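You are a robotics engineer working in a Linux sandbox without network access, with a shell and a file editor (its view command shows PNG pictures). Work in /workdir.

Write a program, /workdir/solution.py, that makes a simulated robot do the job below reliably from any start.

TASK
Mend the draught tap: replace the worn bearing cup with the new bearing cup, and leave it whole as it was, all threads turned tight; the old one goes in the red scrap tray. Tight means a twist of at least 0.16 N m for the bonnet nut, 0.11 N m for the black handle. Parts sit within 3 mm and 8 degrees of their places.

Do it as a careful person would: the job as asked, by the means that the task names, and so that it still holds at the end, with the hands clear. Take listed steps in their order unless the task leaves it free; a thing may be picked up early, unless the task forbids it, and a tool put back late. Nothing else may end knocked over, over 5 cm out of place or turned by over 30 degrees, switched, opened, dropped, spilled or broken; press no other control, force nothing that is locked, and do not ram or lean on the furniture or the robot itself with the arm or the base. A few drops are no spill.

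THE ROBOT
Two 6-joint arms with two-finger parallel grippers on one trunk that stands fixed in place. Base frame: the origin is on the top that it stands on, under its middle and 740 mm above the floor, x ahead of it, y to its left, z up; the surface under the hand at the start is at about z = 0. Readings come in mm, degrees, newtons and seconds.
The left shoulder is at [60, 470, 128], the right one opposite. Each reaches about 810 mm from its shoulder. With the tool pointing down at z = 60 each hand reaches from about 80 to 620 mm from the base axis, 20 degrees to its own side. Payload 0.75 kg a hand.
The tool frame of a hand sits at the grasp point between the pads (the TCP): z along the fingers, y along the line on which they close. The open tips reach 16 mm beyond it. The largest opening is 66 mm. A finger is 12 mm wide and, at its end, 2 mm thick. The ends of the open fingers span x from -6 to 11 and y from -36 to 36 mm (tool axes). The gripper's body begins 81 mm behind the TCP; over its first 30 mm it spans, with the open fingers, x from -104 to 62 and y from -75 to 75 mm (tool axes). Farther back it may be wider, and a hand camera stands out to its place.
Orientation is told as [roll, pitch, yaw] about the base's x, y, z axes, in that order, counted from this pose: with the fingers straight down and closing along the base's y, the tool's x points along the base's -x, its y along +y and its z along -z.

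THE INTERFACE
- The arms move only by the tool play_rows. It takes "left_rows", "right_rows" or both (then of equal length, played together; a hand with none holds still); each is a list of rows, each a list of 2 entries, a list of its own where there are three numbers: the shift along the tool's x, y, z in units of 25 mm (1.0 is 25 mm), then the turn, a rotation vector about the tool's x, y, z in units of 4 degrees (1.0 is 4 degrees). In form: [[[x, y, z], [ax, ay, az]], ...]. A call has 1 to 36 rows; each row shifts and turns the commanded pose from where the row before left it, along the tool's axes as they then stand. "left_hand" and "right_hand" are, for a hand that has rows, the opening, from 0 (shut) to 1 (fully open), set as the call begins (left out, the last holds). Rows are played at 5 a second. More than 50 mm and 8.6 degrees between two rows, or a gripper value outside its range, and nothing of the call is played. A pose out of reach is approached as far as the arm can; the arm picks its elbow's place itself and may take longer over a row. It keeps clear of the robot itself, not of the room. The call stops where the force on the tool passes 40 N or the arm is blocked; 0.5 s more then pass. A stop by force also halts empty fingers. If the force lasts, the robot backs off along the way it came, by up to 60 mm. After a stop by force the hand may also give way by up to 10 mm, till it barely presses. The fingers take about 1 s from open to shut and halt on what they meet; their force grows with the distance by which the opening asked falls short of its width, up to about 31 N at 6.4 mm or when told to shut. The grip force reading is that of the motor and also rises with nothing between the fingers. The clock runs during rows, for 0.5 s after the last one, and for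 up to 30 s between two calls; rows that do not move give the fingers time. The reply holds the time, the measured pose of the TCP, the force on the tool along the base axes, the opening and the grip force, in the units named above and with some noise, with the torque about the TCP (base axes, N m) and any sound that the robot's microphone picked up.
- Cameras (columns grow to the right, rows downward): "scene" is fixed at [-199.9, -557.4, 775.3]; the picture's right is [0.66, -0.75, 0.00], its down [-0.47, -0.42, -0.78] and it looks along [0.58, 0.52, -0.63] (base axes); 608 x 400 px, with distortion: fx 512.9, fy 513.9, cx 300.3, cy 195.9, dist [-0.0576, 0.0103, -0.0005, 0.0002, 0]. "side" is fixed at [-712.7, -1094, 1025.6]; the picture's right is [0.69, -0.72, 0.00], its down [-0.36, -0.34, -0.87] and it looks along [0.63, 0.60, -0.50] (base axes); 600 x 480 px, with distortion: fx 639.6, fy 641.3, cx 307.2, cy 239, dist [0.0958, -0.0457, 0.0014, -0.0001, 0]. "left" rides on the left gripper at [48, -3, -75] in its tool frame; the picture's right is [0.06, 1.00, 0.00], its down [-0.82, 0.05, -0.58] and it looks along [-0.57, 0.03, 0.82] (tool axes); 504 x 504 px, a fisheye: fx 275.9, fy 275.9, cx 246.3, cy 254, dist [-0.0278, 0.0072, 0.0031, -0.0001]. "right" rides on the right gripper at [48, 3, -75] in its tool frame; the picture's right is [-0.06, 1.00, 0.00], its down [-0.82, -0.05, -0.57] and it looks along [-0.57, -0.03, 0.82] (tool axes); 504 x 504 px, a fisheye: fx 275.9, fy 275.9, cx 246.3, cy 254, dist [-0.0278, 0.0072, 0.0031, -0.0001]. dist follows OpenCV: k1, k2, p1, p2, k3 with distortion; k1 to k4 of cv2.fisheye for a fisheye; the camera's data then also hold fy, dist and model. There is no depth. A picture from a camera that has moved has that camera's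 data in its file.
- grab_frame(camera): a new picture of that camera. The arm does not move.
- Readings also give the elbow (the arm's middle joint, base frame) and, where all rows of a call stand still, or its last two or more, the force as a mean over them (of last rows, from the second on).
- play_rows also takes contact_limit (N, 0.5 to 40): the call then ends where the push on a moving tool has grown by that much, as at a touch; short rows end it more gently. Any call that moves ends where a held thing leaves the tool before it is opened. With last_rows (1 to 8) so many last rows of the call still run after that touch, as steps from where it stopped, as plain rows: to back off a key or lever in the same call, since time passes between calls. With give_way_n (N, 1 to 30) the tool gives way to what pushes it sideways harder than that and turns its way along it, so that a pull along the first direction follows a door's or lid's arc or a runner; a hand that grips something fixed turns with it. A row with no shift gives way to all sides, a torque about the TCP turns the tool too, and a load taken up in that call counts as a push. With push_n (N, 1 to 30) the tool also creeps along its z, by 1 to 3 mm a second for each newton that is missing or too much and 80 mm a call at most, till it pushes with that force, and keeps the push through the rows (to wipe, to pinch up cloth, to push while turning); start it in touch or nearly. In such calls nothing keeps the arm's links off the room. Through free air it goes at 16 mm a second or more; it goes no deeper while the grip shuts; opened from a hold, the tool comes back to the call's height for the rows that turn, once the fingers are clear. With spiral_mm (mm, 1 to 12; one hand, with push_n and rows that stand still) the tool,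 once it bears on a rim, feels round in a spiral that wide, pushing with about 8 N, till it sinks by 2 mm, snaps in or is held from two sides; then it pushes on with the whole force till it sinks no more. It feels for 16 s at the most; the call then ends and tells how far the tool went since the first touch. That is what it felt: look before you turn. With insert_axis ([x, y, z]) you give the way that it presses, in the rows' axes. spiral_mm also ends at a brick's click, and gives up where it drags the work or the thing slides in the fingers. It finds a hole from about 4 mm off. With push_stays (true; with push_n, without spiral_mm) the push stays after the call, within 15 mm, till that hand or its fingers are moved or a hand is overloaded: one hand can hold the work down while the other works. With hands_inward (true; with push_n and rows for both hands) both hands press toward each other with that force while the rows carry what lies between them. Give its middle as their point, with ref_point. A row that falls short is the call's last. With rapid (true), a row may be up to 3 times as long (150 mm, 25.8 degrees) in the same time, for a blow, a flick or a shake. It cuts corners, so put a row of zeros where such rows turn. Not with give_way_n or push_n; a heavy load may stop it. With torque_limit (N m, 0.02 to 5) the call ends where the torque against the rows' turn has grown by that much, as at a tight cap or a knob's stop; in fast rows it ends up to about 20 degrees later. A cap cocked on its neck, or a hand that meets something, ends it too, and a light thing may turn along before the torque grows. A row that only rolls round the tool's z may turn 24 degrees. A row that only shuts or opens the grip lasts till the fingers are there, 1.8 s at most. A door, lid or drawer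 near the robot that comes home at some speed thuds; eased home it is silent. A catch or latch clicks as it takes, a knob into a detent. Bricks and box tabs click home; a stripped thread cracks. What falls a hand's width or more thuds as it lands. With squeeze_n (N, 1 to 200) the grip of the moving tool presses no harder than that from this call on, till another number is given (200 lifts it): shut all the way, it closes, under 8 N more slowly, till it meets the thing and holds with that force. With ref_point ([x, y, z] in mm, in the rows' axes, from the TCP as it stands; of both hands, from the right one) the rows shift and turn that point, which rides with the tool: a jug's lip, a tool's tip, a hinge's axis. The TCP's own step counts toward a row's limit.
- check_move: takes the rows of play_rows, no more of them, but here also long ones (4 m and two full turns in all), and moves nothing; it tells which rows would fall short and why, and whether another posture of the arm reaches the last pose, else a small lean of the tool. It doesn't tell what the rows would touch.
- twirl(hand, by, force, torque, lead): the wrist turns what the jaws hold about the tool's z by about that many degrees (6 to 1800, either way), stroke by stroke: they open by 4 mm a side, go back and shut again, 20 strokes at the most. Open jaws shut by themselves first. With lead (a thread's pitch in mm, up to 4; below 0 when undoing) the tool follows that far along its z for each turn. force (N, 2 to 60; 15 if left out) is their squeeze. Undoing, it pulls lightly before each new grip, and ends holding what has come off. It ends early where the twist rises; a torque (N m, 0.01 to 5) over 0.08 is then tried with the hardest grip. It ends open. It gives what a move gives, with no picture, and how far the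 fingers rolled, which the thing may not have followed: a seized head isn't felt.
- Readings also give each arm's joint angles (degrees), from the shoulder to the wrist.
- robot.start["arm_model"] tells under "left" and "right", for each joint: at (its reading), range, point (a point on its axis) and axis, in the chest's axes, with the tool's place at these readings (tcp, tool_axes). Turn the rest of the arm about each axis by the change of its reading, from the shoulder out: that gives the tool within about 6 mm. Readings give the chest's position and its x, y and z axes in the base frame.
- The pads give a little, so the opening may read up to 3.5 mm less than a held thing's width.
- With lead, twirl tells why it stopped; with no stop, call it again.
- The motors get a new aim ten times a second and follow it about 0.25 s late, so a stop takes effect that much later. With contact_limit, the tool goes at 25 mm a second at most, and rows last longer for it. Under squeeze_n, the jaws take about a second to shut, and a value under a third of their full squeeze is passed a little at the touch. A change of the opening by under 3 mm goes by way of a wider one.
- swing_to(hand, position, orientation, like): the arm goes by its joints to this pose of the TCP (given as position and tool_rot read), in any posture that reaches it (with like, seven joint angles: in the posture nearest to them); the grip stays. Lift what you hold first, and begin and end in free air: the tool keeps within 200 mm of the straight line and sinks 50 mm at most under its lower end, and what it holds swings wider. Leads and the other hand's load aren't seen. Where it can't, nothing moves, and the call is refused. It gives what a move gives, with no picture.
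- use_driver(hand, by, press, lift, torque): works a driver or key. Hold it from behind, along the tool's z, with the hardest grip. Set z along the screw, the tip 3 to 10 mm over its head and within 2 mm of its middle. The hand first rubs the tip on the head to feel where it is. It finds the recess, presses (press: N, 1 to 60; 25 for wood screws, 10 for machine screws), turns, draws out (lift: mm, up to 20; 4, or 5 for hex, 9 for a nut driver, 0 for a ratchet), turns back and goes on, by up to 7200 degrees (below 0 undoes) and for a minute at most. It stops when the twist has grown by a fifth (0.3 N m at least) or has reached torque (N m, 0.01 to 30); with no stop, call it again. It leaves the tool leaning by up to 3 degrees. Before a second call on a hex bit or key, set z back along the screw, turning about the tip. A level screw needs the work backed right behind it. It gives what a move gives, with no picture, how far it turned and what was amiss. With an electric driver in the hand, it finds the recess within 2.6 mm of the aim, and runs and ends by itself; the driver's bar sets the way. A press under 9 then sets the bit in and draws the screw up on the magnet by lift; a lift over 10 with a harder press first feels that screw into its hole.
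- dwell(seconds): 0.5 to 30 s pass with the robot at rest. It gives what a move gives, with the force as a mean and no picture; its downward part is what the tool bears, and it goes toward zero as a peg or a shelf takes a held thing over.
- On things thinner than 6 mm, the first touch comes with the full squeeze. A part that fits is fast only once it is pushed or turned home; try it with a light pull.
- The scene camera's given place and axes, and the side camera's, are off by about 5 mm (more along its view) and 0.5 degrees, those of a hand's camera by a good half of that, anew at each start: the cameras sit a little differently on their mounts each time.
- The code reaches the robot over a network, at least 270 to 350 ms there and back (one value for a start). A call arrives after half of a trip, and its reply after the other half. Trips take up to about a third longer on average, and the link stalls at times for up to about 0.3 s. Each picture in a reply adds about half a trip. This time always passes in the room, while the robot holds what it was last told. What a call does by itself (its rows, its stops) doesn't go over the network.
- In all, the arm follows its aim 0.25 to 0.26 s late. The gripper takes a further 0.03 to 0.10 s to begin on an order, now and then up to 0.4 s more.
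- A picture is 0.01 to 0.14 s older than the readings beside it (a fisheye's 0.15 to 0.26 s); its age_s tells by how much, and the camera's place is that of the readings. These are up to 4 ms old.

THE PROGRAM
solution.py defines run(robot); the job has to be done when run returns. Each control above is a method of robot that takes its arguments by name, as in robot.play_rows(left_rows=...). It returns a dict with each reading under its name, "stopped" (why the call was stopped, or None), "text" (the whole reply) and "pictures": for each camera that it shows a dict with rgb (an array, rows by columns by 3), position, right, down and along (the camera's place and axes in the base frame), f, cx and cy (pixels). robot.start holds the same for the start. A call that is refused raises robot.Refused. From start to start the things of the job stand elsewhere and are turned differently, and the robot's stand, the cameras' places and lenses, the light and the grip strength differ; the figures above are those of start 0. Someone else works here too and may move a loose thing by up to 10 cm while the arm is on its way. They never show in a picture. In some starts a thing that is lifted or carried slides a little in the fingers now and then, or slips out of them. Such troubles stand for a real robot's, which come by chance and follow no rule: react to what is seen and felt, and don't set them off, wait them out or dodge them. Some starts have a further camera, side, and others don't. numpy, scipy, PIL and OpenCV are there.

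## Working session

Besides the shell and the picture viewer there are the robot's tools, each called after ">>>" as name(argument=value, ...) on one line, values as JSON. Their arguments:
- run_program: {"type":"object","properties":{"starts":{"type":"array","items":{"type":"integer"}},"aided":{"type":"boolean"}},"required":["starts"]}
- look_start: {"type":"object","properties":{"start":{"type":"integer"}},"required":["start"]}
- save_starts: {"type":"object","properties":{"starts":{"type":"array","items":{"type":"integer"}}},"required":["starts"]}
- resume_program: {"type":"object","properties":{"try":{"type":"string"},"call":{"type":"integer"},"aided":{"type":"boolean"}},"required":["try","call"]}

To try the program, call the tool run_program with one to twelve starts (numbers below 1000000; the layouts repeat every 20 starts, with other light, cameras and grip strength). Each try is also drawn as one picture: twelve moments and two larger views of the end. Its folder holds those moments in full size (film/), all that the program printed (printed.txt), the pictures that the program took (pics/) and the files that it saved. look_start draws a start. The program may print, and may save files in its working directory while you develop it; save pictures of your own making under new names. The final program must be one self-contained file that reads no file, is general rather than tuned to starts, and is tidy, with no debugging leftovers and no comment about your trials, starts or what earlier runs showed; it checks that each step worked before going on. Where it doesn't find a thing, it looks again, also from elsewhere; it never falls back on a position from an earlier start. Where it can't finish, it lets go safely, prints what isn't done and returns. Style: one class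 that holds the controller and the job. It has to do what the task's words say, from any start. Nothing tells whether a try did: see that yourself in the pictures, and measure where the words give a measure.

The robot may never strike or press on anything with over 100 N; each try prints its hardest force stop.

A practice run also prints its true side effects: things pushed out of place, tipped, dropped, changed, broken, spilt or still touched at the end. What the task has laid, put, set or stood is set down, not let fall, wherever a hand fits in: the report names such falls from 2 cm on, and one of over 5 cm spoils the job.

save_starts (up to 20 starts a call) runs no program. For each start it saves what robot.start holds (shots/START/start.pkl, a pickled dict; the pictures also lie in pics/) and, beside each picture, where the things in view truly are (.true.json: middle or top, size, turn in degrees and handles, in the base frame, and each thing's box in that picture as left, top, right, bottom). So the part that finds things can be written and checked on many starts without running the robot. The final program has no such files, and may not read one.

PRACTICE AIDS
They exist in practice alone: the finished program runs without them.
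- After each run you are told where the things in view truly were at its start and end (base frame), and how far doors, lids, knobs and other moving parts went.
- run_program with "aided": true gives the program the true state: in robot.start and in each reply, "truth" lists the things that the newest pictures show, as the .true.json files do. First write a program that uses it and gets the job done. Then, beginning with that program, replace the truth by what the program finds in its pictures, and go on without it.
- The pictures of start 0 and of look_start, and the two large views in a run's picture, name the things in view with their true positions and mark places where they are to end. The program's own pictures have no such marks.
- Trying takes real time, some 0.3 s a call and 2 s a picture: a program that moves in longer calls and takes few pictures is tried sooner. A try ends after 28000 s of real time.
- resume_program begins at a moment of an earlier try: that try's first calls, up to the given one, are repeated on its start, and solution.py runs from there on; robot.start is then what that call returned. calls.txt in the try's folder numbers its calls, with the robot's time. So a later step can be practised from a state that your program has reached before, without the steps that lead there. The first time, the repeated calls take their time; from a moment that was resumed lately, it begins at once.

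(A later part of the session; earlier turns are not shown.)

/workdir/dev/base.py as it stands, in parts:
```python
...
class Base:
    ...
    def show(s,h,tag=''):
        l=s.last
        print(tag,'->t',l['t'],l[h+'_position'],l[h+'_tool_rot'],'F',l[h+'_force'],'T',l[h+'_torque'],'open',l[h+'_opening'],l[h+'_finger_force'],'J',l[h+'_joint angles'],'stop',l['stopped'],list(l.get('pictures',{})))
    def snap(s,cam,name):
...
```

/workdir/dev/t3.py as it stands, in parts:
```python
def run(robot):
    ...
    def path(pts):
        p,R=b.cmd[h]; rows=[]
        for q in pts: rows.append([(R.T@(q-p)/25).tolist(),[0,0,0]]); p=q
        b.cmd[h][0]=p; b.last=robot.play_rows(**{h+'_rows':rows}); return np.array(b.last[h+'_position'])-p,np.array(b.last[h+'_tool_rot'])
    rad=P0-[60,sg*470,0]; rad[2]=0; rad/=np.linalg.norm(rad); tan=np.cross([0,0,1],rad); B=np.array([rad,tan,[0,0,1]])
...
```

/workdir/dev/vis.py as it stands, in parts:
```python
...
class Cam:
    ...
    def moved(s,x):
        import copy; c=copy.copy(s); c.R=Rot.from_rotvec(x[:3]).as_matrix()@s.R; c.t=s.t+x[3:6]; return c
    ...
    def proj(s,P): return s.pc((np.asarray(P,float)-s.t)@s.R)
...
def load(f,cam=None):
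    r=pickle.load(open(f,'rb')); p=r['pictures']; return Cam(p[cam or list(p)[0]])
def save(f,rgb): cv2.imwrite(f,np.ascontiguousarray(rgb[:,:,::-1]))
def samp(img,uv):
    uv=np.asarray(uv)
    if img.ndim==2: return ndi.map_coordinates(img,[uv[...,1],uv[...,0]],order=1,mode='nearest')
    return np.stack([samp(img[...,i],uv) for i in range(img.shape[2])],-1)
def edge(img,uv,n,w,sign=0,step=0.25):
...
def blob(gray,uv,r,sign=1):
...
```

View /workdir/runs/004_start0/film.png

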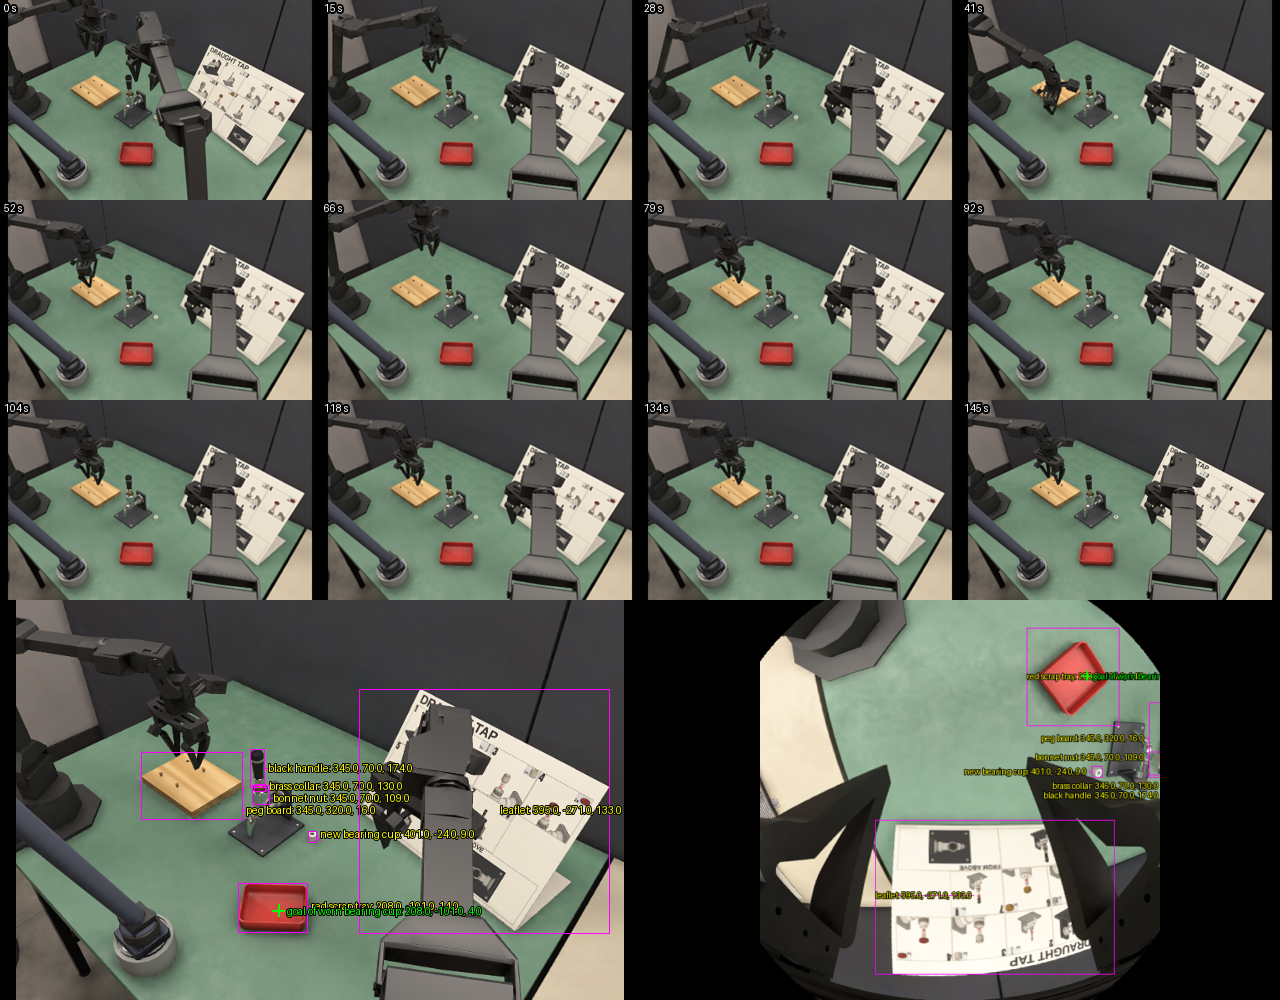

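```bash
cd /workdir/dev; cat > kin.py <<'E'
import numpy as np
from scipy.spatial.transform import Rotation as Rot
import cv2
R0=np.diag([-1.,1.,-1.])
def rot(v): return cv2.Rodrigues(np.asarray(v,float))[0]
def rotvec(R): return Rot.from_matrix(R).as_rotvec()
def mk(R,p):
    T=np.eye(4);T[:3,:3]=R;T[:3,3]=p;return T
def rpy2R(rpy): return Rot.from_euler('xyz',rpy,degrees=True).as_matrix()@R0
J=[0,1,3,4,5,6]
class Arm:
    def __init__(s,start,h):
        m=start['arm_model'][h]; C=mk(np.array(start['chest axes']).T,start['chest position'])
        C=mk(np.eye(3),[0,0,128.])
        s.at=np.radians(np.array(m['at'])[J]); s.pt=np.array(m['point'])[J]+C[:3,3]; s.ax=np.array(m['axis'])[J]; s.ax/=np.linalg.norm(s.ax,axis=1,keepdims=True)
        u,_,v=np.linalg.svd(np.array(m['tool_axes']).T); s.M=mk(u@v,np.array(m['tcp'])+C[:3,3])
    def fk(s,q):
        T=np.eye(4);P=[];A=[]
        for p,a,d in zip(s.pt,s.ax,q-s.at):
            P.append(T[:3,:3]@p+T[:3,3]);A.append(T[:3,:3]@a)
            R=rot(a*d);T=T@mk(R,p-R@p)
        return T@s.M,np.array(P),np.array(A)
    def ik(s,T,q):
        q=q.copy()
        for _ in range(20):
            F,P,A=s.fk(q); e=np.r_[T[:3,3]-F[:3,3],rotvec(T[:3,:3]@F[:3,:3].T)*200]
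            if np.abs(e).max()<1e-4: break
            Jm=np.vstack([np.cross(A,F[:3,3]-P).T,A.T*200]); q+=np.linalg.solve(Jm,e)
        return q
E
cat > cal1.py <<'E'
from vis import *
from kin import *
import sys
g=np.array([-44,64,44,7.5, -55.3,75.3,55.3,7, 20])
def screws(O): return O+np.array([[g[0],-g[2],g[3]],[g[0],g[2],g[3]],[g[1],g[2],g[3]],[g[1],-g[2],g[3]]])
def rect(O,x0,x1,y0,y1,z,n):
    t=np.linspace(.08,.92,n);P=[];N=[]
    for a,b,nn in [((x0,y0),(x1,y0),(0,-1)),((x1,y0),(x1,y1),(1,0)),((x1,y1),(x0,y1),(0,1)),((x0,y1),(x0,y0),(-1,0))]:
        for u in t: P.append([a[0]+(b[0]-a[0])*u,a[1]+(b[1]-a[1])*u,z]);N.append([*nn,0])
    return O+np.array(P),np.array(N,float)
def fit(c,O,x):
    img=c.rgb.astype(float); gray=img.mean(2); gr=img[...,1]-0.5*(img[...,0]+img[...,2])
    dog=ndi.gaussian_filter(img.min(2),1.2)-ndi.gaussian_filter(img.min(2),4)
    for it,w in enumerate([10,6,3,2,2]):
        m=c.moved(x); PP=[];QQ=[];NN=[];WW=[]
        for P,uv in zip(screws(O),m.proj(screws(O))):
            if uv.min()<12 or uv.max()>490: continue
            if it<2:
                u0,v0=np.round(uv).astype(int); win=dog[v0-w:v0+w+1,u0-w:u0+w+1]; k=np.unravel_index(win.argmax(),win.shape); uv=np.array([u0-w+k[1],v0-w+k[0]])
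            q,con=blob(gray,uv,6.5*276/np.linalg.norm(P-m.t))
            if con>60:
                for n in np.eye(2): PP.append(P);QQ.append(q);NN.append(n);WW.append(1.5)
        for key,(P,N) in(('b',rect(O,-75,75,150,350,g[8],14)),('p',rect(O,g[4],g[5],-g[6],g[6],g[7],14))):
            front=((m.t-P)*N).sum(1)>0
            if key=='p': P[front,2]=0
            uv=m.proj(P); T=np.cross(N,[0,0,1]); t=m.proj(P+T)-uv; n=np.stack([t[:,1],-t[:,0]],1); n/=np.linalg.norm(n,axis=1,keepdims=True); n*=np.sign(((m.proj(P+N)-uv)*n).sum(1))[:,None]
            off,st=edge(img,uv,n,w) if key=='b' else edge(gray,uv,n,w,1)
            out=samp(gr,uv+n*(off+3)[:,None])
            ok=(st>8)&((out>10)|(front&(key=='b')))&(np.hypot(*(uv-c.c).T)<275)&(uv.min(1)>5)&(uv.max(1)<498)
            PP+=list(P[ok]);QQ+=list((uv+n*off[:,None])[ok]);NN+=list(n[ok]);WW+=[1]*ok.sum()
        PP,QQ,NN,WW=map(np.array,(PP,QQ,NN,WW))
        f=lambda x:np.r_[((c.moved(x).proj(PP)-QQ)*NN).sum(1)*WW,x/[1,1,1,100,100,100]]
        r=least_squares(f,x,loss='cauchy',f_scale=max(.25,w/6),x_scale=[.01]*3+[3]*3); x=r.x
    e=np.abs(r.fun[:-6]); return x,(e<.4).sum(),len(e),np.median(e),r.jac
for S,x0 in((0,np.r_[np.radians([2.4,1.1,-4.15]),5,4,1]),(5,None)):
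    out=[]
    for k in range(22):
        r=pickle.load(open(f'../runs/004_start{S}/c{k:02d}.pkl','rb')); h=r['hand']; c=Cam(r['pictures'][h]); O=r['tap']
        if x0 is None:
            best=None
            for a in np.ndindex(5,5,3):
                try: z=fit(c,O,np.r_[np.radians((np.array(a)-[2,2,1])*[2,2,3]),0,0,0])
                except Exception: continue
                if best is None or z[1]>best[1]: best=z
            x0=best[0]
        x,n,N,med,jac=fit(c,O,x0.copy())
        print(S,k,np.round(r[h+'_position']),np.round(r[h+'_tool_rot']),np.round(np.degrees(x[:3]),2),np.round(x[3:],1),n,N,round(med,2))
        out.append((r,c,x,n,jac))
    pickle.dump(out,open(f'cal{S}.pkl','wb'))
E
time python3 cal1.py
```

```text
0 0 [316. 134. 259.] [0. 0. 0.] [ 2.38  1.03 -4.17] [4.5 4.2 0.2] 93 100 0.12
0 1 [327. 111. 250.] [  0.   0. -59.] [ 2.41  0.5  -4.08] [2.6 3.1 1. ] 69 74 0.08
0 2 [327. 111. 250.] [   0.    0. -120.] [ 2.03  1.23 -4.11] [6.1 4.3 1.1] 67 71 0.09
0 3 [327. 111. 250.] [  0.   0. -60.] [ 2.35  0.44 -4.07] [2.3 3.5 0.8] 70 76 0.09
0 4 [326. 112. 250.] [ 0. -0. 40.] [ 2.31  1.33 -4.17] [ 5.7  4.8 -0.5] 89 94 0.06
0 5 [343.  70. 250.] [-15.   0.   0.] [ 2.65 -0.16 -4.37] [ 4.1  2.6 -1.5] 72 77 0.15
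0 6 [347. 128. 244.] [  1. -14.  -0.] [ 3.37  0.73 -3.56] [ 3.3  4.5 -0.7] 88 93 0.12
0 7 [342. 130. 251.] [ 0. 15. -0.] [ 1.18  1.34 -4.49] [6.  3.4 0.9] 88 89 0.12
0 8 [285. 187. 247.] [-15.   0. -60.] [ 1.06 -0.15 -4.51] [ 0.8  3.5 -0.1] 58 73 0.09
0 9 [248. 169. 248.] [  0.   0. -45.] [ 2.44  0.76 -4.22] [5.4 4.6 0.5] 97 104 0.12
0 10 [246. 170. 174.] [  0.  -1. -45.] [ 2.02 -0.18 -4.56] [ 2.7  7.1 -2.7] 58 82 0.2
0 11 [246. 170. 104.] [  0.  -1. -45.] [ 2.19 -0.34 -4.66] [ 4.5  6.4 -4.2] 38 64 0.31
0 12 [239. 180.  54.] [  0.  -1. -45.] [ 1.57  1.64 -5.05] [9.2 8.6 0.1] 49 61 0.2
0 13 [237.  73. 149.] [ 0. -0. -0.] [ 2.56  0.22 -4.55] [ 4.4  6.7 -1.3] 59 77 0.22
0 14 [242.  60. 112.] [-5. -5.  1.] [ 2.92  0.01 -4.17] [ 5.2  5.8 -1.2] 54 75 0.19
0 15 [238.  68. 193.] [-4. -4.  2.] [ 2.93  0.11 -4.34] [ 5.1  6.4 -1.7] 69 86 0.17
0 16 [252. 183. 190.] [ -0.  -7. -44.] [ 2.69 -0.66 -4.28] [ 1.7  5.3 -5. ] 63 84 0.17
0 17 [348. 189. 199.] [  4.  -5. -89.] [ 2.76  2.23 -4.19] [10.7  1.1  1.2] 54 72 0.21
0 18 [359. 180. 126.] [  5.  -6. -89.] [ 3.    1.92 -4.47] [8.  1.1 0.6] 44 56 0.15
0 19 [351. 187. 192.] [  4.  -4. -89.] [ 2.94  1.54 -4.3 ] [6.8 0.1 0.7] 56 71 0.14
0 20 [343. 196. 295.] [  4.  -5. -89.] [ 2.69  1.1  -4.01] [5.1 0.1 1.4] 65 79 0.15
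0 21 [315. 140. 312.] [-5. -4.  1.] [ 2.75  0.63 -4.07] [ 3.7  3.7 -0.4] 100 107 0.15
5 0 [215. -92. 259.] [-1.  0.  0.] [ 1.02 -1.9   0.09] [-6.3  9.6 -4.1] 75 80 0.1
5 1 [223. -71. 250.] [-0.  0. 60.] [ 0.98 -1.53  0.15] [-6.3  9.3 -3.4] 59 64 0.07
5 2 [224. -70. 250.] [ -0.   0. 120.] [ 0.86 -1.33  0.17] [-5.8  7.9 -2.4] 54 62 0.12
5 3 [225. -70. 250.] [-0.  0. 60.] [ 1.01 -1.62  0.19] [-6.7  9.2 -3.9] 56 62 0.11
5 4 [225. -70. 250.] [  0.  -0. -39.] [ 0.56 -1.84  0.11] [-5.2 10.9 -2.5] 47 53 0.1
5 5 [244. -28. 245.] [14.  0. -0.] [ 1.   -2.03 -0.04] [-6.8  9.3 -3.5] 76 81 0.08
5 6 [246. -88. 245.] [ -0. -15.   0.] [ 1.01 -1.99  0.59] [-6.7  9.6 -2.8] 48 54 0.11
5 7 [244. -91. 251.] [-1. 15. -0.] [ 0.7  -1.9  -0.29] [-6.   9.2 -5.3] 63 68 0.08
5 8 [ 188. -149.  247.] [15.  0. 60.] [ 0.61 -1.49 -0.19] [-4.9  8.5 -0.4] 76 83 0.11
5 9 [ 145. -133.  249.] [-0. -0. 45.] [ 1.06 -1.5   0.07] [-8.2 10.  -1.5] 72 81 0.09
5 10 [ 145. -130.  174.] [ 0. -1. 45.] [ 1.04 -1.58  0.31] [-9.6  8.8 -1.5] 72 79 0.07
5 11 [ 145. -128.  105.] [ 0. -1. 45.] [ 1.13 -1.53  0.45] [-10.    7.3  -2.1] 68 74 0.1
5 12 [ 141. -138.   54.] [ 0. -1. 45.] [ 1.29 -1.36  0.68] [-10.1   5.9  -3.1] 74 79 0.11
5 13 [137. -32. 150.] [-0. -0.  0.] [ 1.88 -2.39  0.15] [-11.4   7.2  -6.8] 43 58 0.22
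5 14 [129. -28.  62.] [ 0. -1.  0.] [ 1.5  -1.7   0.61] [-10.4   7.6  -5.2] 48 55 0.11
5 15 [127. -32. 138.] [-2. -0. -0.] [ 2.19 -1.93  0.33] [-10.6   5.7  -5.3] 39 57 0.2
5 16 [ 144. -148.  149.] [-1.  0. 45.] [ 1.04 -1.43  0.37] [-9.1  8.2 -0.8] 69 75 0.1
5 17 [ 243. -153.  150.] [-0.  0. 90.] [ 0.65 -1.11  0.58] [-2.8  6.2 -1.4] 70 85 0.15
5 18 [ 252. -141.  100.] [-3. -4. 91.] [ 0.66 -1.1   0.7 ] [-3.8  6.1 -1.5] 61 80 0.13
5 19 [ 246. -154.  146.] [ 0.  1. 90.] [ 0.6  -1.29  0.57] [-3.7  6.5 -1.4] 71 88 0.14
5 20 [ 247. -151.  245.] [ 0.  1. 90.] [ 0.64 -1.55  0.26] [-4.8  8.  -1.9] 81 91 0.16
5 21 [216. -93. 260.] [-0. -0.  0.] [ 0.98 -1.87  0.05] [-6.1  9.7 -3.6] 73 80 0.07
real	0m25.161s
user	0m24.738s
sys	0m0.480s
```

```bash
cd /workdir/dev; cat > cal2.py <<'E'
from vis import *
from kin import *
import sys
np.set_printoptions(linewidth=200,suppress=True,precision=2)
G0=np.array([-44,64,44,7.5, -55.3,75.3,55.3,7, 20,-75,75,150,350,0,0,0])
def screws(g): return np.array([[g[0],-g[2],g[3]],[g[0],g[2],g[3]],[g[1],g[2],g[3]],[g[1],-g[2],g[3]]])
def rect(x0,x1,y0,y1,z,n):
    t=np.linspace(.08,.92,n);P=[];N=[]
    for a,b,nn in [((x0,y0),(x1,y0),(0,-1)),((x1,y0),(x1,y1),(1,0)),((x1,y1),(x0,y1),(0,1)),((x0,y1),(x0,y0),(-1,0))]:
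        P.append(np.c_[a[0]+(b[0]-a[0])*t,a[1]+(b[1]-a[1])*t,t*0+z]);N.append(np.tile([*nn,0.],(n,1)))
    return np.vstack(P),np.vstack(N)
def allpts(g):
    b=rect(g[9],g[10],g[11],g[12],g[8],14); p=rect(g[4],g[5],-g[6],g[6],g[7],14)
    return np.vstack([screws(g),b[0],p[0],p[0]*[1,1,0]+[0,0,g[13]],b[0]*[1,1,0]+[0,0,g[14]]]),np.vstack([np.zeros((4,3)),b[1],p[1],p[1],b[1]])
def measure(m,O,g,w=2):
    img=m.rgb.astype(float); gray=img.mean(2); gr=img[...,1]-0.5*(img[...,0]+img[...,2])
    A,NA=allpts(g); A=A+O; I=[];Q=[];NN=[]
    for i in range(4):
        uv=m.proj(A[i])
        if uv.min()<12 or uv.max()>490: continue
        q,con=blob(gray,uv,6.5*276/np.linalg.norm(A[i]-m.t))
        if con>60 and np.linalg.norm(q-uv)<2:
            for n in np.eye(2): I.append(i);Q.append(q);NN.append(n)
    for key in range(3):
        idx=4+56*key+np.arange(56); P,N=A[idx],NA[idx]
        front=((m.t-P)*N).sum(1)>0
        uv=m.proj(P); T=np.cross(N,[0,0,1]); t=m.proj(P+T)-uv; n=np.stack([t[:,1],-t[:,0]],1); n/=np.linalg.norm(n,axis=1,keepdims=True); n*=np.sign(((m.proj(P+N)-uv)*n).sum(1))[:,None]
        off,st=edge(img,uv,n,w) if key==0 else edge(gray,uv,n,w,1)
        out=samp(gr,uv+n*(off+3)[:,None])
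        ok=(st>8)&(out>10)&(np.hypot(*(uv-m.c).T)<275)&(uv.min(1)>5)&(uv.max(1)<498)&(front if key==2 else ~front)
        I+=list(idx[ok]);Q+=list((uv+n*off[:,None])[ok]);NN+=list(n[ok])
    return np.array(I),np.array(Q),np.array(NN)
MOUNT={}
def data(S):
    out=pickle.load(open(f'cal{S}.pkl','rb')); st=pickle.load(open(f'../shots/{S}/start.pkl','rb')); D=[]
    for k,(r,c,x,n,jac) in enumerate(out):
        if (S,k) in((5,18),(0,14),(0,13),(5,14)): continue
        h=r['hand']; arm=Arm(st,h); T=mk(rpy2R(r[h+'_tool_rot']),r[h+'_position']); C=mk(c.R,c.t)
        MOUNT.setdefault(S,[]).append(np.linalg.inv(T)@C)
        D.append(dict(k=k,arm=arm,C=C,c=c,x=x,O=r['tap'],q0=np.radians(np.array(r[h+'_joint angles'])[J]),obs=measure(c.moved(x),r['tap'],G0)))
    M=np.mean(MOUNT[S],0); u,_,v=np.linalg.svd(M[:3,:3]); M[:3,:3]=u@v; MOUNT[S]=M; print(np.round(M,4).tolist())
    for d in D: d['q']=d['arm'].ik(d['C']@np.linalg.inv(M),d['q0'])
    print('ik vs read',np.degrees(np.abs([d['q']-d['q0'] for d in D]).max(0)))
    return D
DD={S:data(S) for S in(0,5)}
def grav(arm,q):
    T,P,A=arm.fk(q); com=[(P[1]+P[2])/2,(P[2]+P[4])/2,P[4]*.5+T[:3,3]*.5]; m=[.8,.7,1.0]; tau=np.zeros(6)
    for j,first in((1,0),(2,1),(3,2),(4,2)):
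        tau[j]=sum(np.cross(c-P[j],[0,0,-9.81e-3*mm])@A[j] for c,mm in list(zip(com,m))[first:])
    return tau
for S in DD:
    for d in DD[S]: d['tau']=grav(d['arm'],d['q'])
import copy
def camof(d,S,v):
    dq=v[:6]+np.r_[0,v[12:16],0]*d['tau']+v[22:28]*(d['q']-np.array([1,.3,1.2,0,1.6,0]))
    C=mk(rot(v[19:22]),v[16:19])@d['arm'].fk(d['q']+dq)[0]@MOUNT[S]@mk(rot(v[6:9]),v[9:12])
    c=copy.copy(d['c']);c.R=C[:3,:3];c.t=C[:3,3];return c
NP=28
def run(sig,gs,label):
    def res(v,det=False):
        g=v[:16];A=allpts(g)[0];out=[];dt=[]
        for j,S in enumerate(DD):
            w=v[16+j*NP:16+(j+1)*NP]*sig
            for d in DD[S]:
                I,Q,N=d['obs']; r=((camof(d,S,w).proj(A[I]+d['O'])-Q)*N).sum(1); out.append(r/.2); dt.append(np.median(np.abs(r)))
        return np.array(dt) if det else np.concatenate(out+[v[16:],(g-G0)/gs])
    r=least_squares(res,np.r_[G0,np.zeros(2*NP)],loss='soft_l1',f_scale=2,max_nfev=25,x_scale='jac'); v=r.x
    print(label,'cost',round(r.cost),'geom',v[:16]); print(res(v,True))
    for j,S in enumerate(DD):
        w=v[16+j*NP:16+(j+1)*NP]*sig; print(' dq',np.degrees(w[:6]),'mount',np.degrees(w[6:9]),w[9:12],'sag',np.degrees(w[12:16]),'base',w[16:19],np.degrees(w[19:22]),'gain',w[22:]*100)
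    return v
d=np.radians
gs=np.array([3]*9+[.5]*4+[.01,1,1])
run(np.r_[[d(3)]*6,[d(.4)]*3,[3]*3,[0]*4,[0]*3,[0]*3,[0]*6],gs,'offsets')
run(np.r_[[d(3)]*6,[d(.4)]*3,[3]*3,[d(.5)]*4,[3]*3,[0]*3,[0]*6],gs,'sag+base')
v=run(np.r_[[d(3)]*6,[d(.4)]*3,[3]*3,[d(.5)]*4,[3]*3,[d(.3)]*3,[.01]*6],gs,'all')
E
time python3 cal2.py
```

```text
[[0.0584, -0.8158, -0.5753, 48.1362], [0.9983, 0.0481, 0.0331, -3.9755], [0.0007, -0.5763, 0.8173, -75.6739], [0.0, 0.0, 0.0, 1.0]]
ik vs read [0.28 0.45 0.67 0.12 0.32 0.26]
[[-0.0593, -0.8167, -0.5741, 47.7843], [0.9982, -0.0486, -0.0338, 2.6685], [-0.0003, -0.5751, 0.8181, -75.2094], [0.0, 0.0, 0.0, 1.0]]
ik vs read [0.09 0.11 0.21 0.08 0.09 0.09]
offsets cost 4983 geom [-45.12  61.8   44.05   4.91 -56.05  74.04  55.43   4.75  17.41 -77.55  72.34 150.38 348.72   0.     0.    -0.  ]
[0.28 0.23 0.25 0.24 0.35 0.53 0.37 0.45 0.24 0.4  0.33 0.28 0.2  0.32 0.36 0.35 0.47 0.24 0.35 0.26 0.28 0.28 0.29 0.25 0.54 0.63 0.32 0.25 0.44 0.25 0.36 0.18 0.28 0.3  0.27 0.42 0.22 0.22 0.26
 0.29]
 dq [-0.66  0.47  0.01 -0.38  1.76 -4.33] mount [ 0.39 -0.09  0.04] [-1.69  3.48  1.01] sag [0. 0. 0. 0.] base [0. 0. 0.] [-0. -0.  0.] gain [-0. -0. -0. -0.  0. -0.]
 dq [ 1.29  0.8  -0.35 -1.   -1.6   0.7 ] mount [-0.32  0.09  0.04] [ 2.15 -2.02  0.74] sag [0. 0. 0. 0.] base [0. 0. 0.] [0. 0. 0.] gain [0. 0. 0. 0. 0. 0.]
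sag+base cost 1580 geom [-44.42  62.64  44.08   4.82 -55.35  74.89  55.35   4.62  18.13 -74.82  74.88 150.31 350.14   0.     0.    -0.  ]
[0.13 0.08 0.11 0.12 0.11 0.12 0.11 0.12 0.14 0.1  0.12 0.09 0.12 0.2  0.13 0.18 0.14 0.08 0.17 0.14 0.11 0.08 0.13 0.12 0.12 0.08 0.14 0.11 0.19 0.12 0.16 0.19 0.14 0.16 0.15 0.15 0.17 0.17 0.18
 0.13]
 dq [ 0.09  0.41 -0.07 -0.19  2.31 -4.  ] mount [0.01 0.16 0.26] [-3.84  0.06  1.51] sag [-0.02  0.03  0.3   0.23] base [9.79 0.96 1.14] [-0. -0.  0.] gain [ 0. -0.  0.  0. -0.  0.]
 dq [ 0.34  1.28 -0.67 -1.09 -1.73  0.13] mount [-0.18  0.23  0.16] [ 0.33  0.88 -1.47] sag [-0.04 -0.02 -0.55 -0.44] base [-8.31  0.21 -3.61] [0. 0. 0.] gain [0. 0. 0. 0. 0. 0.]
all cost 1618 geom [-44.52  62.26  43.89   5.22 -55.38  74.46  55.09   5.16  18.76 -74.82  74.55 149.71 349.26   0.41   0.    -0.  ]
[0.13 0.08 0.13 0.1  0.1  0.14 0.12 0.13 0.15 0.11 0.13 0.08 0.17 0.19 0.13 0.17 0.17 0.11 0.17 0.14 0.1  0.06 0.14 0.09 0.12 0.11 0.08 0.12 0.16 0.17 0.16 0.18 0.09 0.13 0.15 0.12 0.12 0.17 0.17
 0.12]
 dq [-0.33  0.32  0.13 -0.17  1.84 -2.76] mount [ 0.07 -0.53  1.28] [-2.98  0.66  1.41] sag [-0.03  0.02 -0.13  0.41] base [ 4.93  3.42 -0.88] [ 0.5   0.11 -0.36] gain [-0.94 -0.46 -0.29 -0.78  0.22 -0.09]
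 dq [ 0.56  0.13 -0.01 -1.05 -1.64 -0.02] mount [-0.14  0.14  0.23] [ 0.61 -0.14  0.62] sag [ 0.01 -0.05  0.21 -0.67] base [-5.39  2.63 -6.93] [-0.14 -0.3  -0.27] gain [ 0.1  -0.55 -0.57  0.6  -0.85  0.03]
real	1m20.668s
user	1m26.980s
sys	0m0.260s
```

```bash
cd /workdir; python3 -c "
import pickle,cv2,numpy as np
ims=[]
for i in range(20):
    s=pickle.load(open(f'shots/{i}/start.pkl','rb'))
    for h in ('left','right'):
        ims.append(cv2.resize(s['pictures'][h]['rgb'][:380,:,::-1],(252,190),interpolation=cv2.INTER_AREA))
    p=s['pictures']['left']; print(i,p['f'],p['cx'],p['cy'],p['dist'],s['pictures']['right']['f'])
cv2.imwrite('dev/a.png',np.vstack([np.hstack(ims[i*8:i*8+8]) for i in range(5)]))
" | head -6
```

```text
0 275.9 246.3 254.0 [-0.0278  0.0072  0.0031 -0.0001] 275.9
1 275.9 246.3 254.0 [-0.0278  0.0072  0.0031 -0.0001] 275.9
2 275.9 246.3 254.0 [-0.0278  0.0072  0.0031 -0.0001] 275.9
3 275.9 246.3 254.0 [-0.0278  0.0072  0.0031 -0.0001] 275.9
4 275.9 246.3 254.0 [-0.0278  0.0072  0.0031 -0.0001] 275.9
5 275.9 246.3 254.0 [-0.0278  0.0072  0.0031 -0.0001] 275.9
```

View /workdir/dev/a.png

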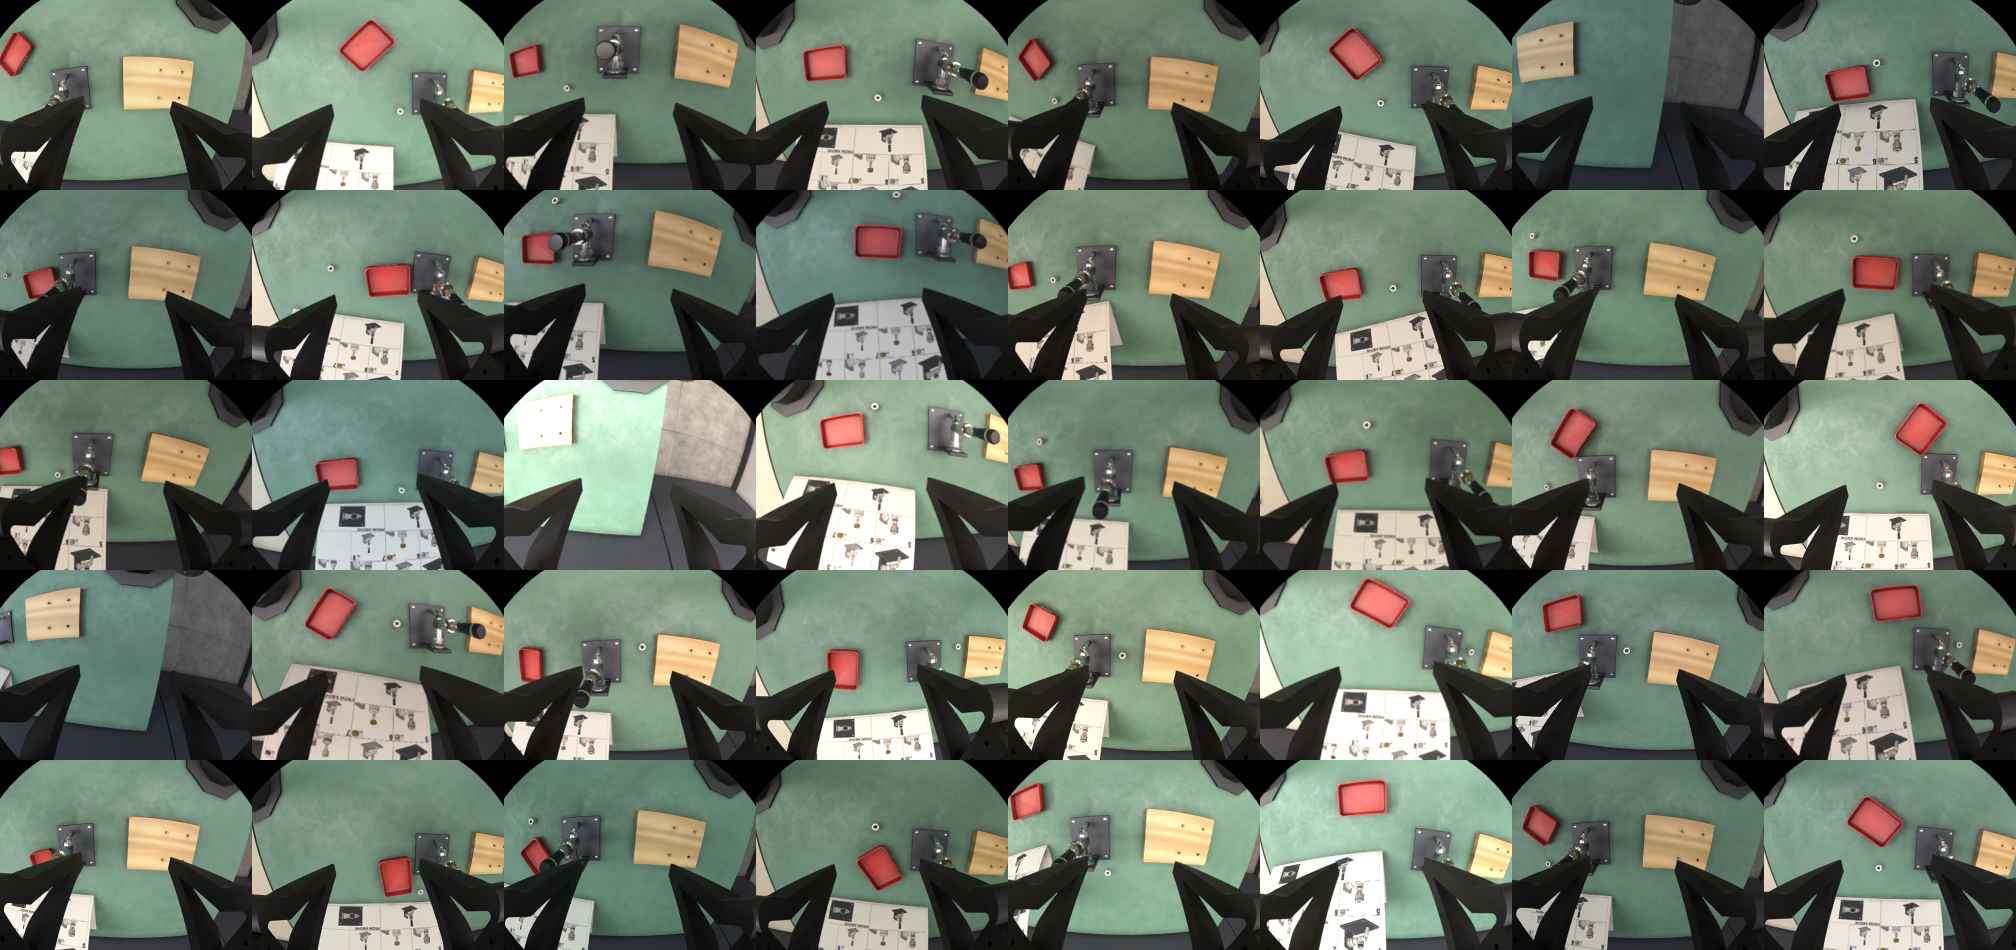

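```bash
cd /workdir/dev; cat > f1.py <<'E'
from vis import *
from kin import *
np.set_printoptions(linewidth=200,suppress=True,precision=3)
ims=[];Ms={'left':[],'right':[]}
for S in range(20):
    st=pickle.load(open(f'../shots/{S}/start.pkl','rb'))
    for h in Ms:
        c=Cam(st['pictures'][h]); T=mk(rpy2R(st[h+'_tool_rot']),st[h+'_position']); Ms[h].append(np.linalg.inv(T)@mk(c.R,c.t))
for h in Ms: print(np.round(np.mean(Ms[h],0),5).tolist(),np.std(Ms[h],0))
for S,h in((0,'left'),(9,'left'),(9,'right')):
    st=pickle.load(open(f'../shots/{S}/start.pkl','rb')); c=Cam(st['pictures'][h]); M=np.mean(Ms[h],0); c.R=M[:3,:3];c.t=M[:3,3]
    for y in(-33,33):
        X,Z=np.meshgrid(np.arange(-30,30,.2),np.arange(-70,25,.2))
        uv=c.proj(np.stack([X,X*0+y,Z],-1)).astype(np.float32); o=cv2.remap((255*(c.rgb/255)**.5).astype(np.uint8),uv[...,0],uv[...,1],cv2.INTER_CUBIC)
        o[::50,::4]=255;o[::4,::50]=255; ims.append(o)
st=pickle.load(open(f'../shots/9/start.pkl','rb'))
top=cv2.resize((255*(st['pictures']['left']['rgb'][170:330,50:450]/255)**.6).astype(np.uint8),(1800,720),interpolation=cv2.INTER_CUBIC)
save('a.png',np.vstack([top,np.hstack(ims)]))
E
python3 f1.py
```

```text
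[[0.05992, -0.8167, -0.57394, 47.67112], [0.9982, 0.04921, 0.03419, -3.0695], [0.00032, -0.57496, 0.81818, -75.66659], [0.0, 0.0, 0.0, 1.0]] [[0.001 0.001 0.001 1.124]
 [0.    0.001 0.001 1.149]
 [0.001 0.001 0.001 0.166]
 [0.    0.    0.    0.   ]]
[[-0.05996, -0.81659, -0.57409, 47.62323], [0.9982, -0.04896, -0.03461, 2.9396], [0.00016, -0.57513, 0.81806, -75.23823], [0.0, 0.0, 0.0, 1.0]] [[0.001 0.001 0.001 0.293]
 [0.    0.001 0.001 0.273]
 [0.001 0.001 0.001 0.115]
 [0.    0.    0.    0.   ]]
```

View /workdir/dev/a.png

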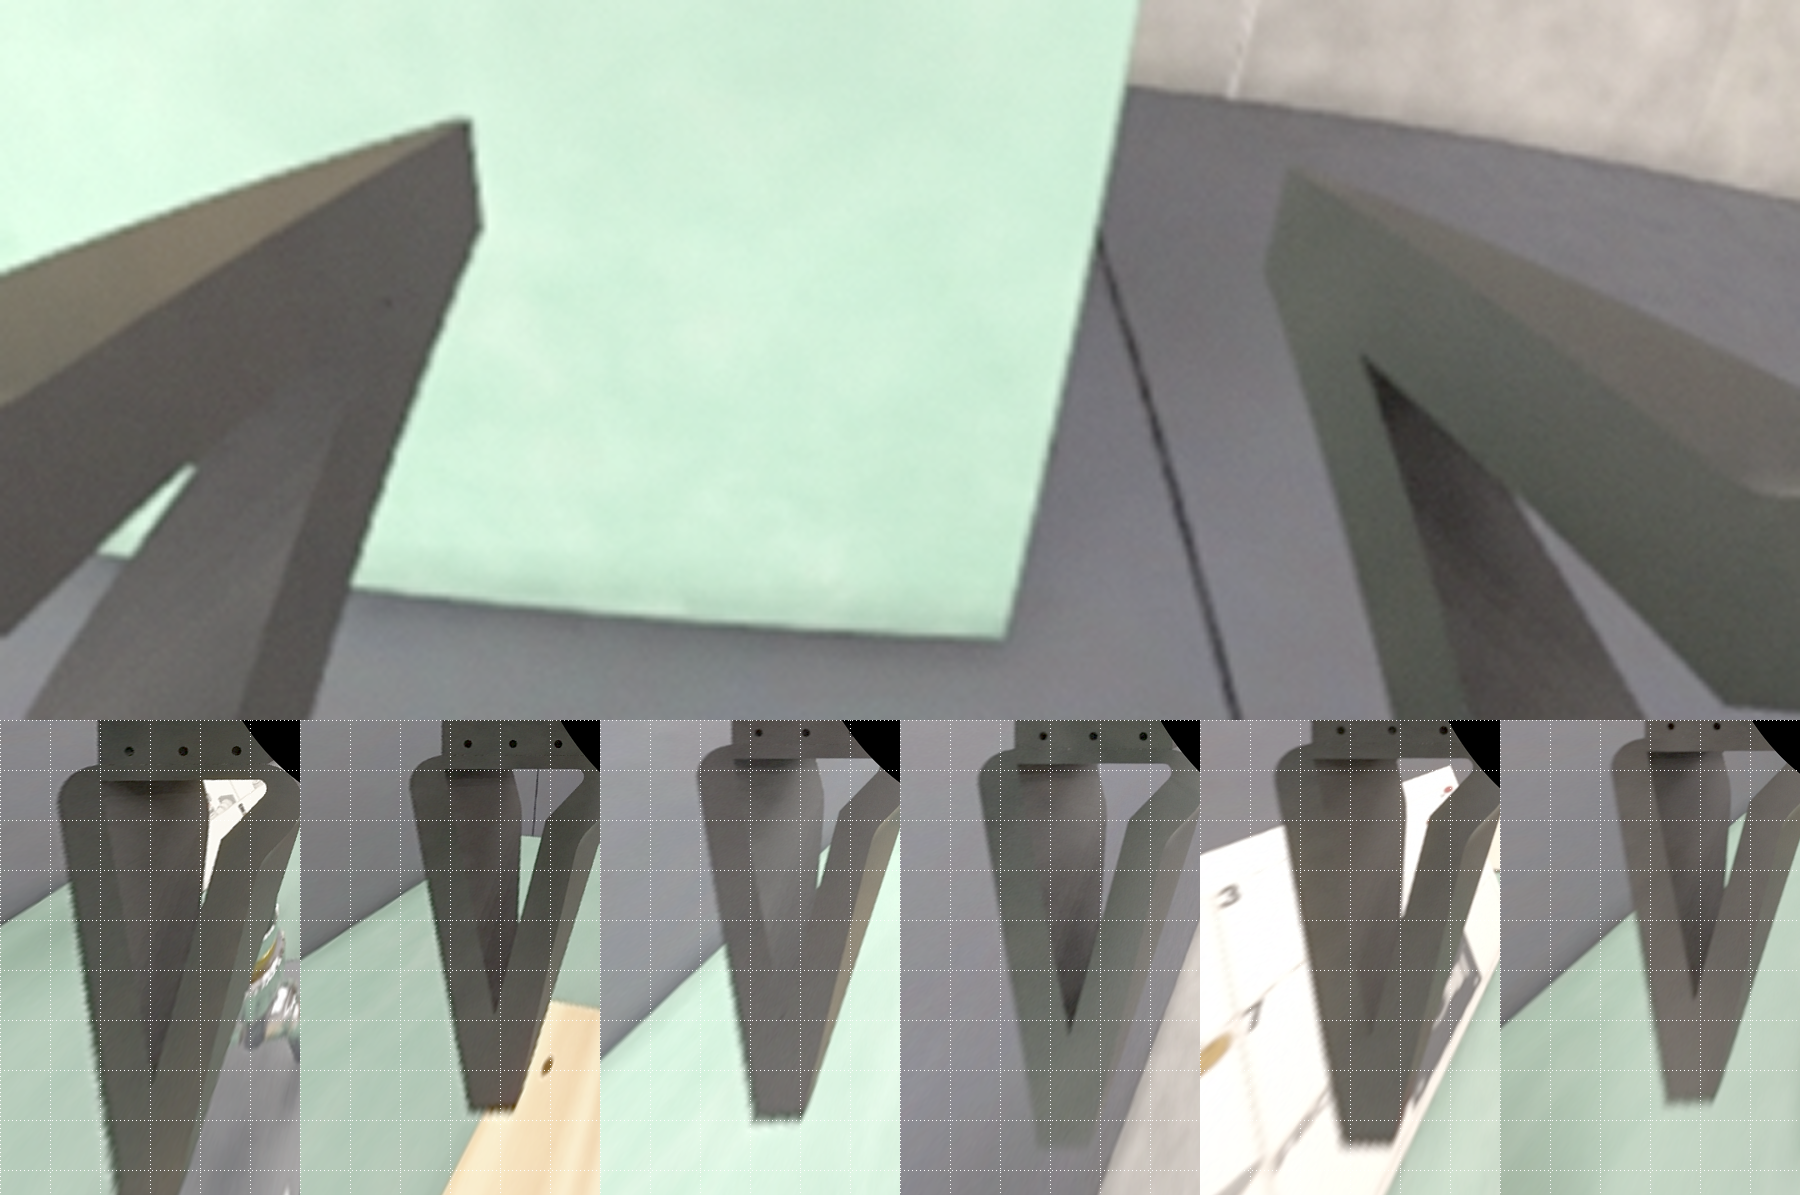

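```bash
cd /workdir/dev; cat > f2.py <<'E'
from vis import *
from kin import *
np.set_printoptions(linewidth=200,suppress=True,precision=2)
for S in range(20):
    st=pickle.load(open(f'../shots/{S}/start.pkl','rb')); o=[]
    for h in ('left','right'):
        c=Cam(st['pictures'][h]); T=mk(rpy2R(st[h+'_tool_rot']),st[h+'_position']); M=np.linalg.inv(T)@mk(c.R,c.t); o+=[M[:3,3],np.array(st[h+'_position'])-st['arm_model'][h]['tcp']-[0,0,128]]
    if S<10: print(S,*o)
for S in (0,5):
  for k in range(0,22,2):
    r=pickle.load(open(f'../runs/004_start{S}/c{k:02d}.pkl','rb')); h=r['hand']; c=Cam(r['pictures'][h]); T=mk(rpy2R(r[h+'_tool_rot']),r[h+'_position']); M=np.linalg.inv(T)@mk(c.R,c.t)
    st=pickle.load(open(f'../shots/{S}/start.pkl','rb')); a=Arm(st,h); F=a.fk(np.radians(np.array(r[h+'_joint angles'])[J]))[0]
    print(S,k,np.round(r[h+'_position']),np.round(r[h+'_tool_rot']),M[:3,3],np.degrees(rotvec(M[:3,:3])),'fk',F[:3,3]-T[:3,3],(np.linalg.inv(F)@mk(c.R,c.t))[:3,3])
E
python3 f2.py
```

```text
0 [ 48.92  -3.63 -75.67] [-0.1  0.2  0. ] [ 47.45   3.06 -75.18] [0.1 0.1 0.1]
1 [ 46.47  -3.46 -75.61] [ 0.   0.  -0.1] [ 47.97   2.81 -75.56] [ 0.1  0.1 -0.1]
2 [ 46.11  -2.97 -75.6 ] [-0.1  0.1  0.1] [ 48.05   2.99 -75.06] [0.3 0.  0. ]
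3 [ 49.07  -2.48 -75.68] [ 0.  -0.1  0.1] [ 47.2    2.89 -75.18] [-0.2  0.1  0.1]
4 [ 47.08  -4.13 -75.58] [-0.1  0.1  0.1] [ 48.08   3.18 -75.19] [ 0.2 -0.1  0. ]
5 [ 46.68  -1.39 -75.46] [-0.1 -0.1  0.1] [ 47.64   2.48 -75.19] [0.  0.1 0. ]
6 [ 46.14  -3.57 -75.73] [ 0.1 -0.1 -0.2] [ 47.88   3.07 -75.29] [0.  0.  0.1]
7 [ 47.34  -4.37 -75.92] [-0.1  0.  -0.1] [ 47.59   3.08 -75.4 ] [-0.1  0.1 -0.1]
8 [ 47.3   -4.42 -75.82] [ 0.1 -0.1 -0.1] [ 47.86   3.31 -75.37] [0.  0.1 0. ]
9 [ 48.99  -2.23 -75.74] [-0.1  0.1  0. ] [ 47.43   2.96 -75.3 ] [0.1 0.1 0.1]
0 0 [316. 134. 259.] [0. 0. 0.] [ 49.11  -3.57 -75.78] [-28.02 -26.58  83.66] fk [ 0.11  0.05 -0.04] [ 49.25  -3.62 -75.8 ]
0 2 [327. 111. 250.] [   0.    0. -120.] [ 46.19  -3.75 -75.53] [-28.17 -26.52  83.74] fk [ 0.22 -0.1   0.43] [ 46.03  -3.99 -75.18]
0 4 [326. 112. 250.] [ 0. -0. 40.] [ 49.28  -2.6  -75.61] [-27.97 -26.56  83.63] fk [-0.02 -0.42 -0.23] [ 49.05  -2.26 -75.81]
0 6 [347. 128. 244.] [  1. -14.  -0.] [ 48.79  -3.45 -76.15] [-28.02 -26.65  83.59] fk [-0.01 -0.35  0.7 ] [ 48.84  -3.27 -75.54]
0 8 [285. 187. 247.] [-15.   0. -60.] [ 47.88  -4.46 -75.07] [-28.17 -26.55  83.71] fk [ 0.29 -0.04 -0.29] [ 48.01  -4.72 -75.33]
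0 10 [246. 170. 174.] [  0.  -1. -45.] [ 48.23  -4.37 -75.59] [-28.08 -26.59  83.68] fk [-0.06 -0.44  0.15] [ 48.43  -4.17 -75.48]
0 12 [239. 180.  54.] [  0.  -1. -45.] [ 48.16  -4.44 -75.49] [-28.08 -26.55  83.65] fk [ 0.14 -0.44  0.44] [ 48.53  -4.27 -75.09]
0 14 [242.  60. 112.] [-5. -5.  1.] [ 49.15  -3.39 -76.06] [-28.   -26.51  83.71] fk [-0.38 -0.46  0.09] [ 48.82  -3.03 -75.94]
0 16 [252. 183. 190.] [ -0.  -7. -44.] [ 48.22  -4.34 -75.73] [-28.14 -26.62  83.69] fk [ 0.2  -0.21  0.13] [ 48.41  -4.31 -75.7 ]
0 18 [359. 180. 126.] [  5.  -6. -89.] [ 46.92  -4.35 -75.7 ] [-28.15 -26.47  83.7 ] fk [-0.19  0.21 -0.15] [ 46.8   -4.12 -75.75]
0 20 [343. 196. 295.] [  4.  -5. -89.] [ 47.    -4.22 -76.01] [-28.19 -26.59  83.71] fk [0.14 0.19 0.36] [ 46.83  -4.43 -75.65]
5 0 [215. -92. 259.] [-1.  0.  0.] [ 47.89   2.39 -75.33] [-26.86 -28.49  90.18] fk [-0.4  -0.16  0.03] [ 47.49   2.53 -75.3 ]
5 2 [224. -70. 250.] [ -0.   0. 120.] [ 47.88   2.88 -74.99] [-26.91 -28.55  90.15] fk [-0.04  0.29  0.15] [ 48.09   3.   -74.88]
5 4 [225. -70. 250.] [  0.  -0. -39.] [ 47.6    2.66 -75.23] [-26.9  -28.5   90.24] fk [ 0.19 -0.11  0.54] [ 47.8    2.68 -74.7 ]
5 6 [246. -88. 245.] [ -0. -15.   0.] [ 47.62   2.56 -75.33] [-26.86 -28.49  90.25] fk [0.13 0.19 0.07] [ 47.84   2.34 -75.25]
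5 8 [ 188. -149.  247.] [15.  0. 60.] [ 47.77   2.77 -75.16] [-26.86 -28.47  90.19] fk [ 0.32 -0.01 -0.17] [ 47.96   3.03 -75.24]
5 10 [ 145. -130.  174.] [ 0. -1. 45.] [ 47.67   2.7  -75.27] [-26.84 -28.52  90.22] fk [-0.01  0.05 -0.04] [ 47.76   2.56 -75.28]
5 12 [ 141. -138.   54.] [ 0. -1. 45.] [ 47.77   2.66 -75.06] [-26.89 -28.49  90.19] fk [ 0.05 -0.41 -0.44] [ 47.68   2.88 -75.39]
5 14 [129. -28.  62.] [ 0. -1.  0.] [ 47.39   2.66 -75.18] [-26.88 -28.48  90.21] fk [ 0.05 -0.4  -0.4 ] [ 47.54   2.94 -75.51]
5 16 [ 144. -148.  149.] [-1.  0. 45.] [ 48.24   2.66 -75.14] [-26.88 -28.56  90.17] fk [-0.3  -0.02 -0.32] [ 48.07   2.45 -75.44]
5 18 [ 252. -141.  100.] [-3. -4. 91.] [ 47.94   3.03 -75.33] [-26.87 -28.57  90.13] fk [-0.21 -0.01 -0.31] [ 47.95   2.76 -75.6 ]
5 20 [ 247. -151.  245.] [ 0.  1. 90.] [ 47.93   2.87 -75.17] [-26.94 -28.54  90.15] fk [ 0.12  0.01 -0.2 ] [ 47.97   3.09 -75.35]
```

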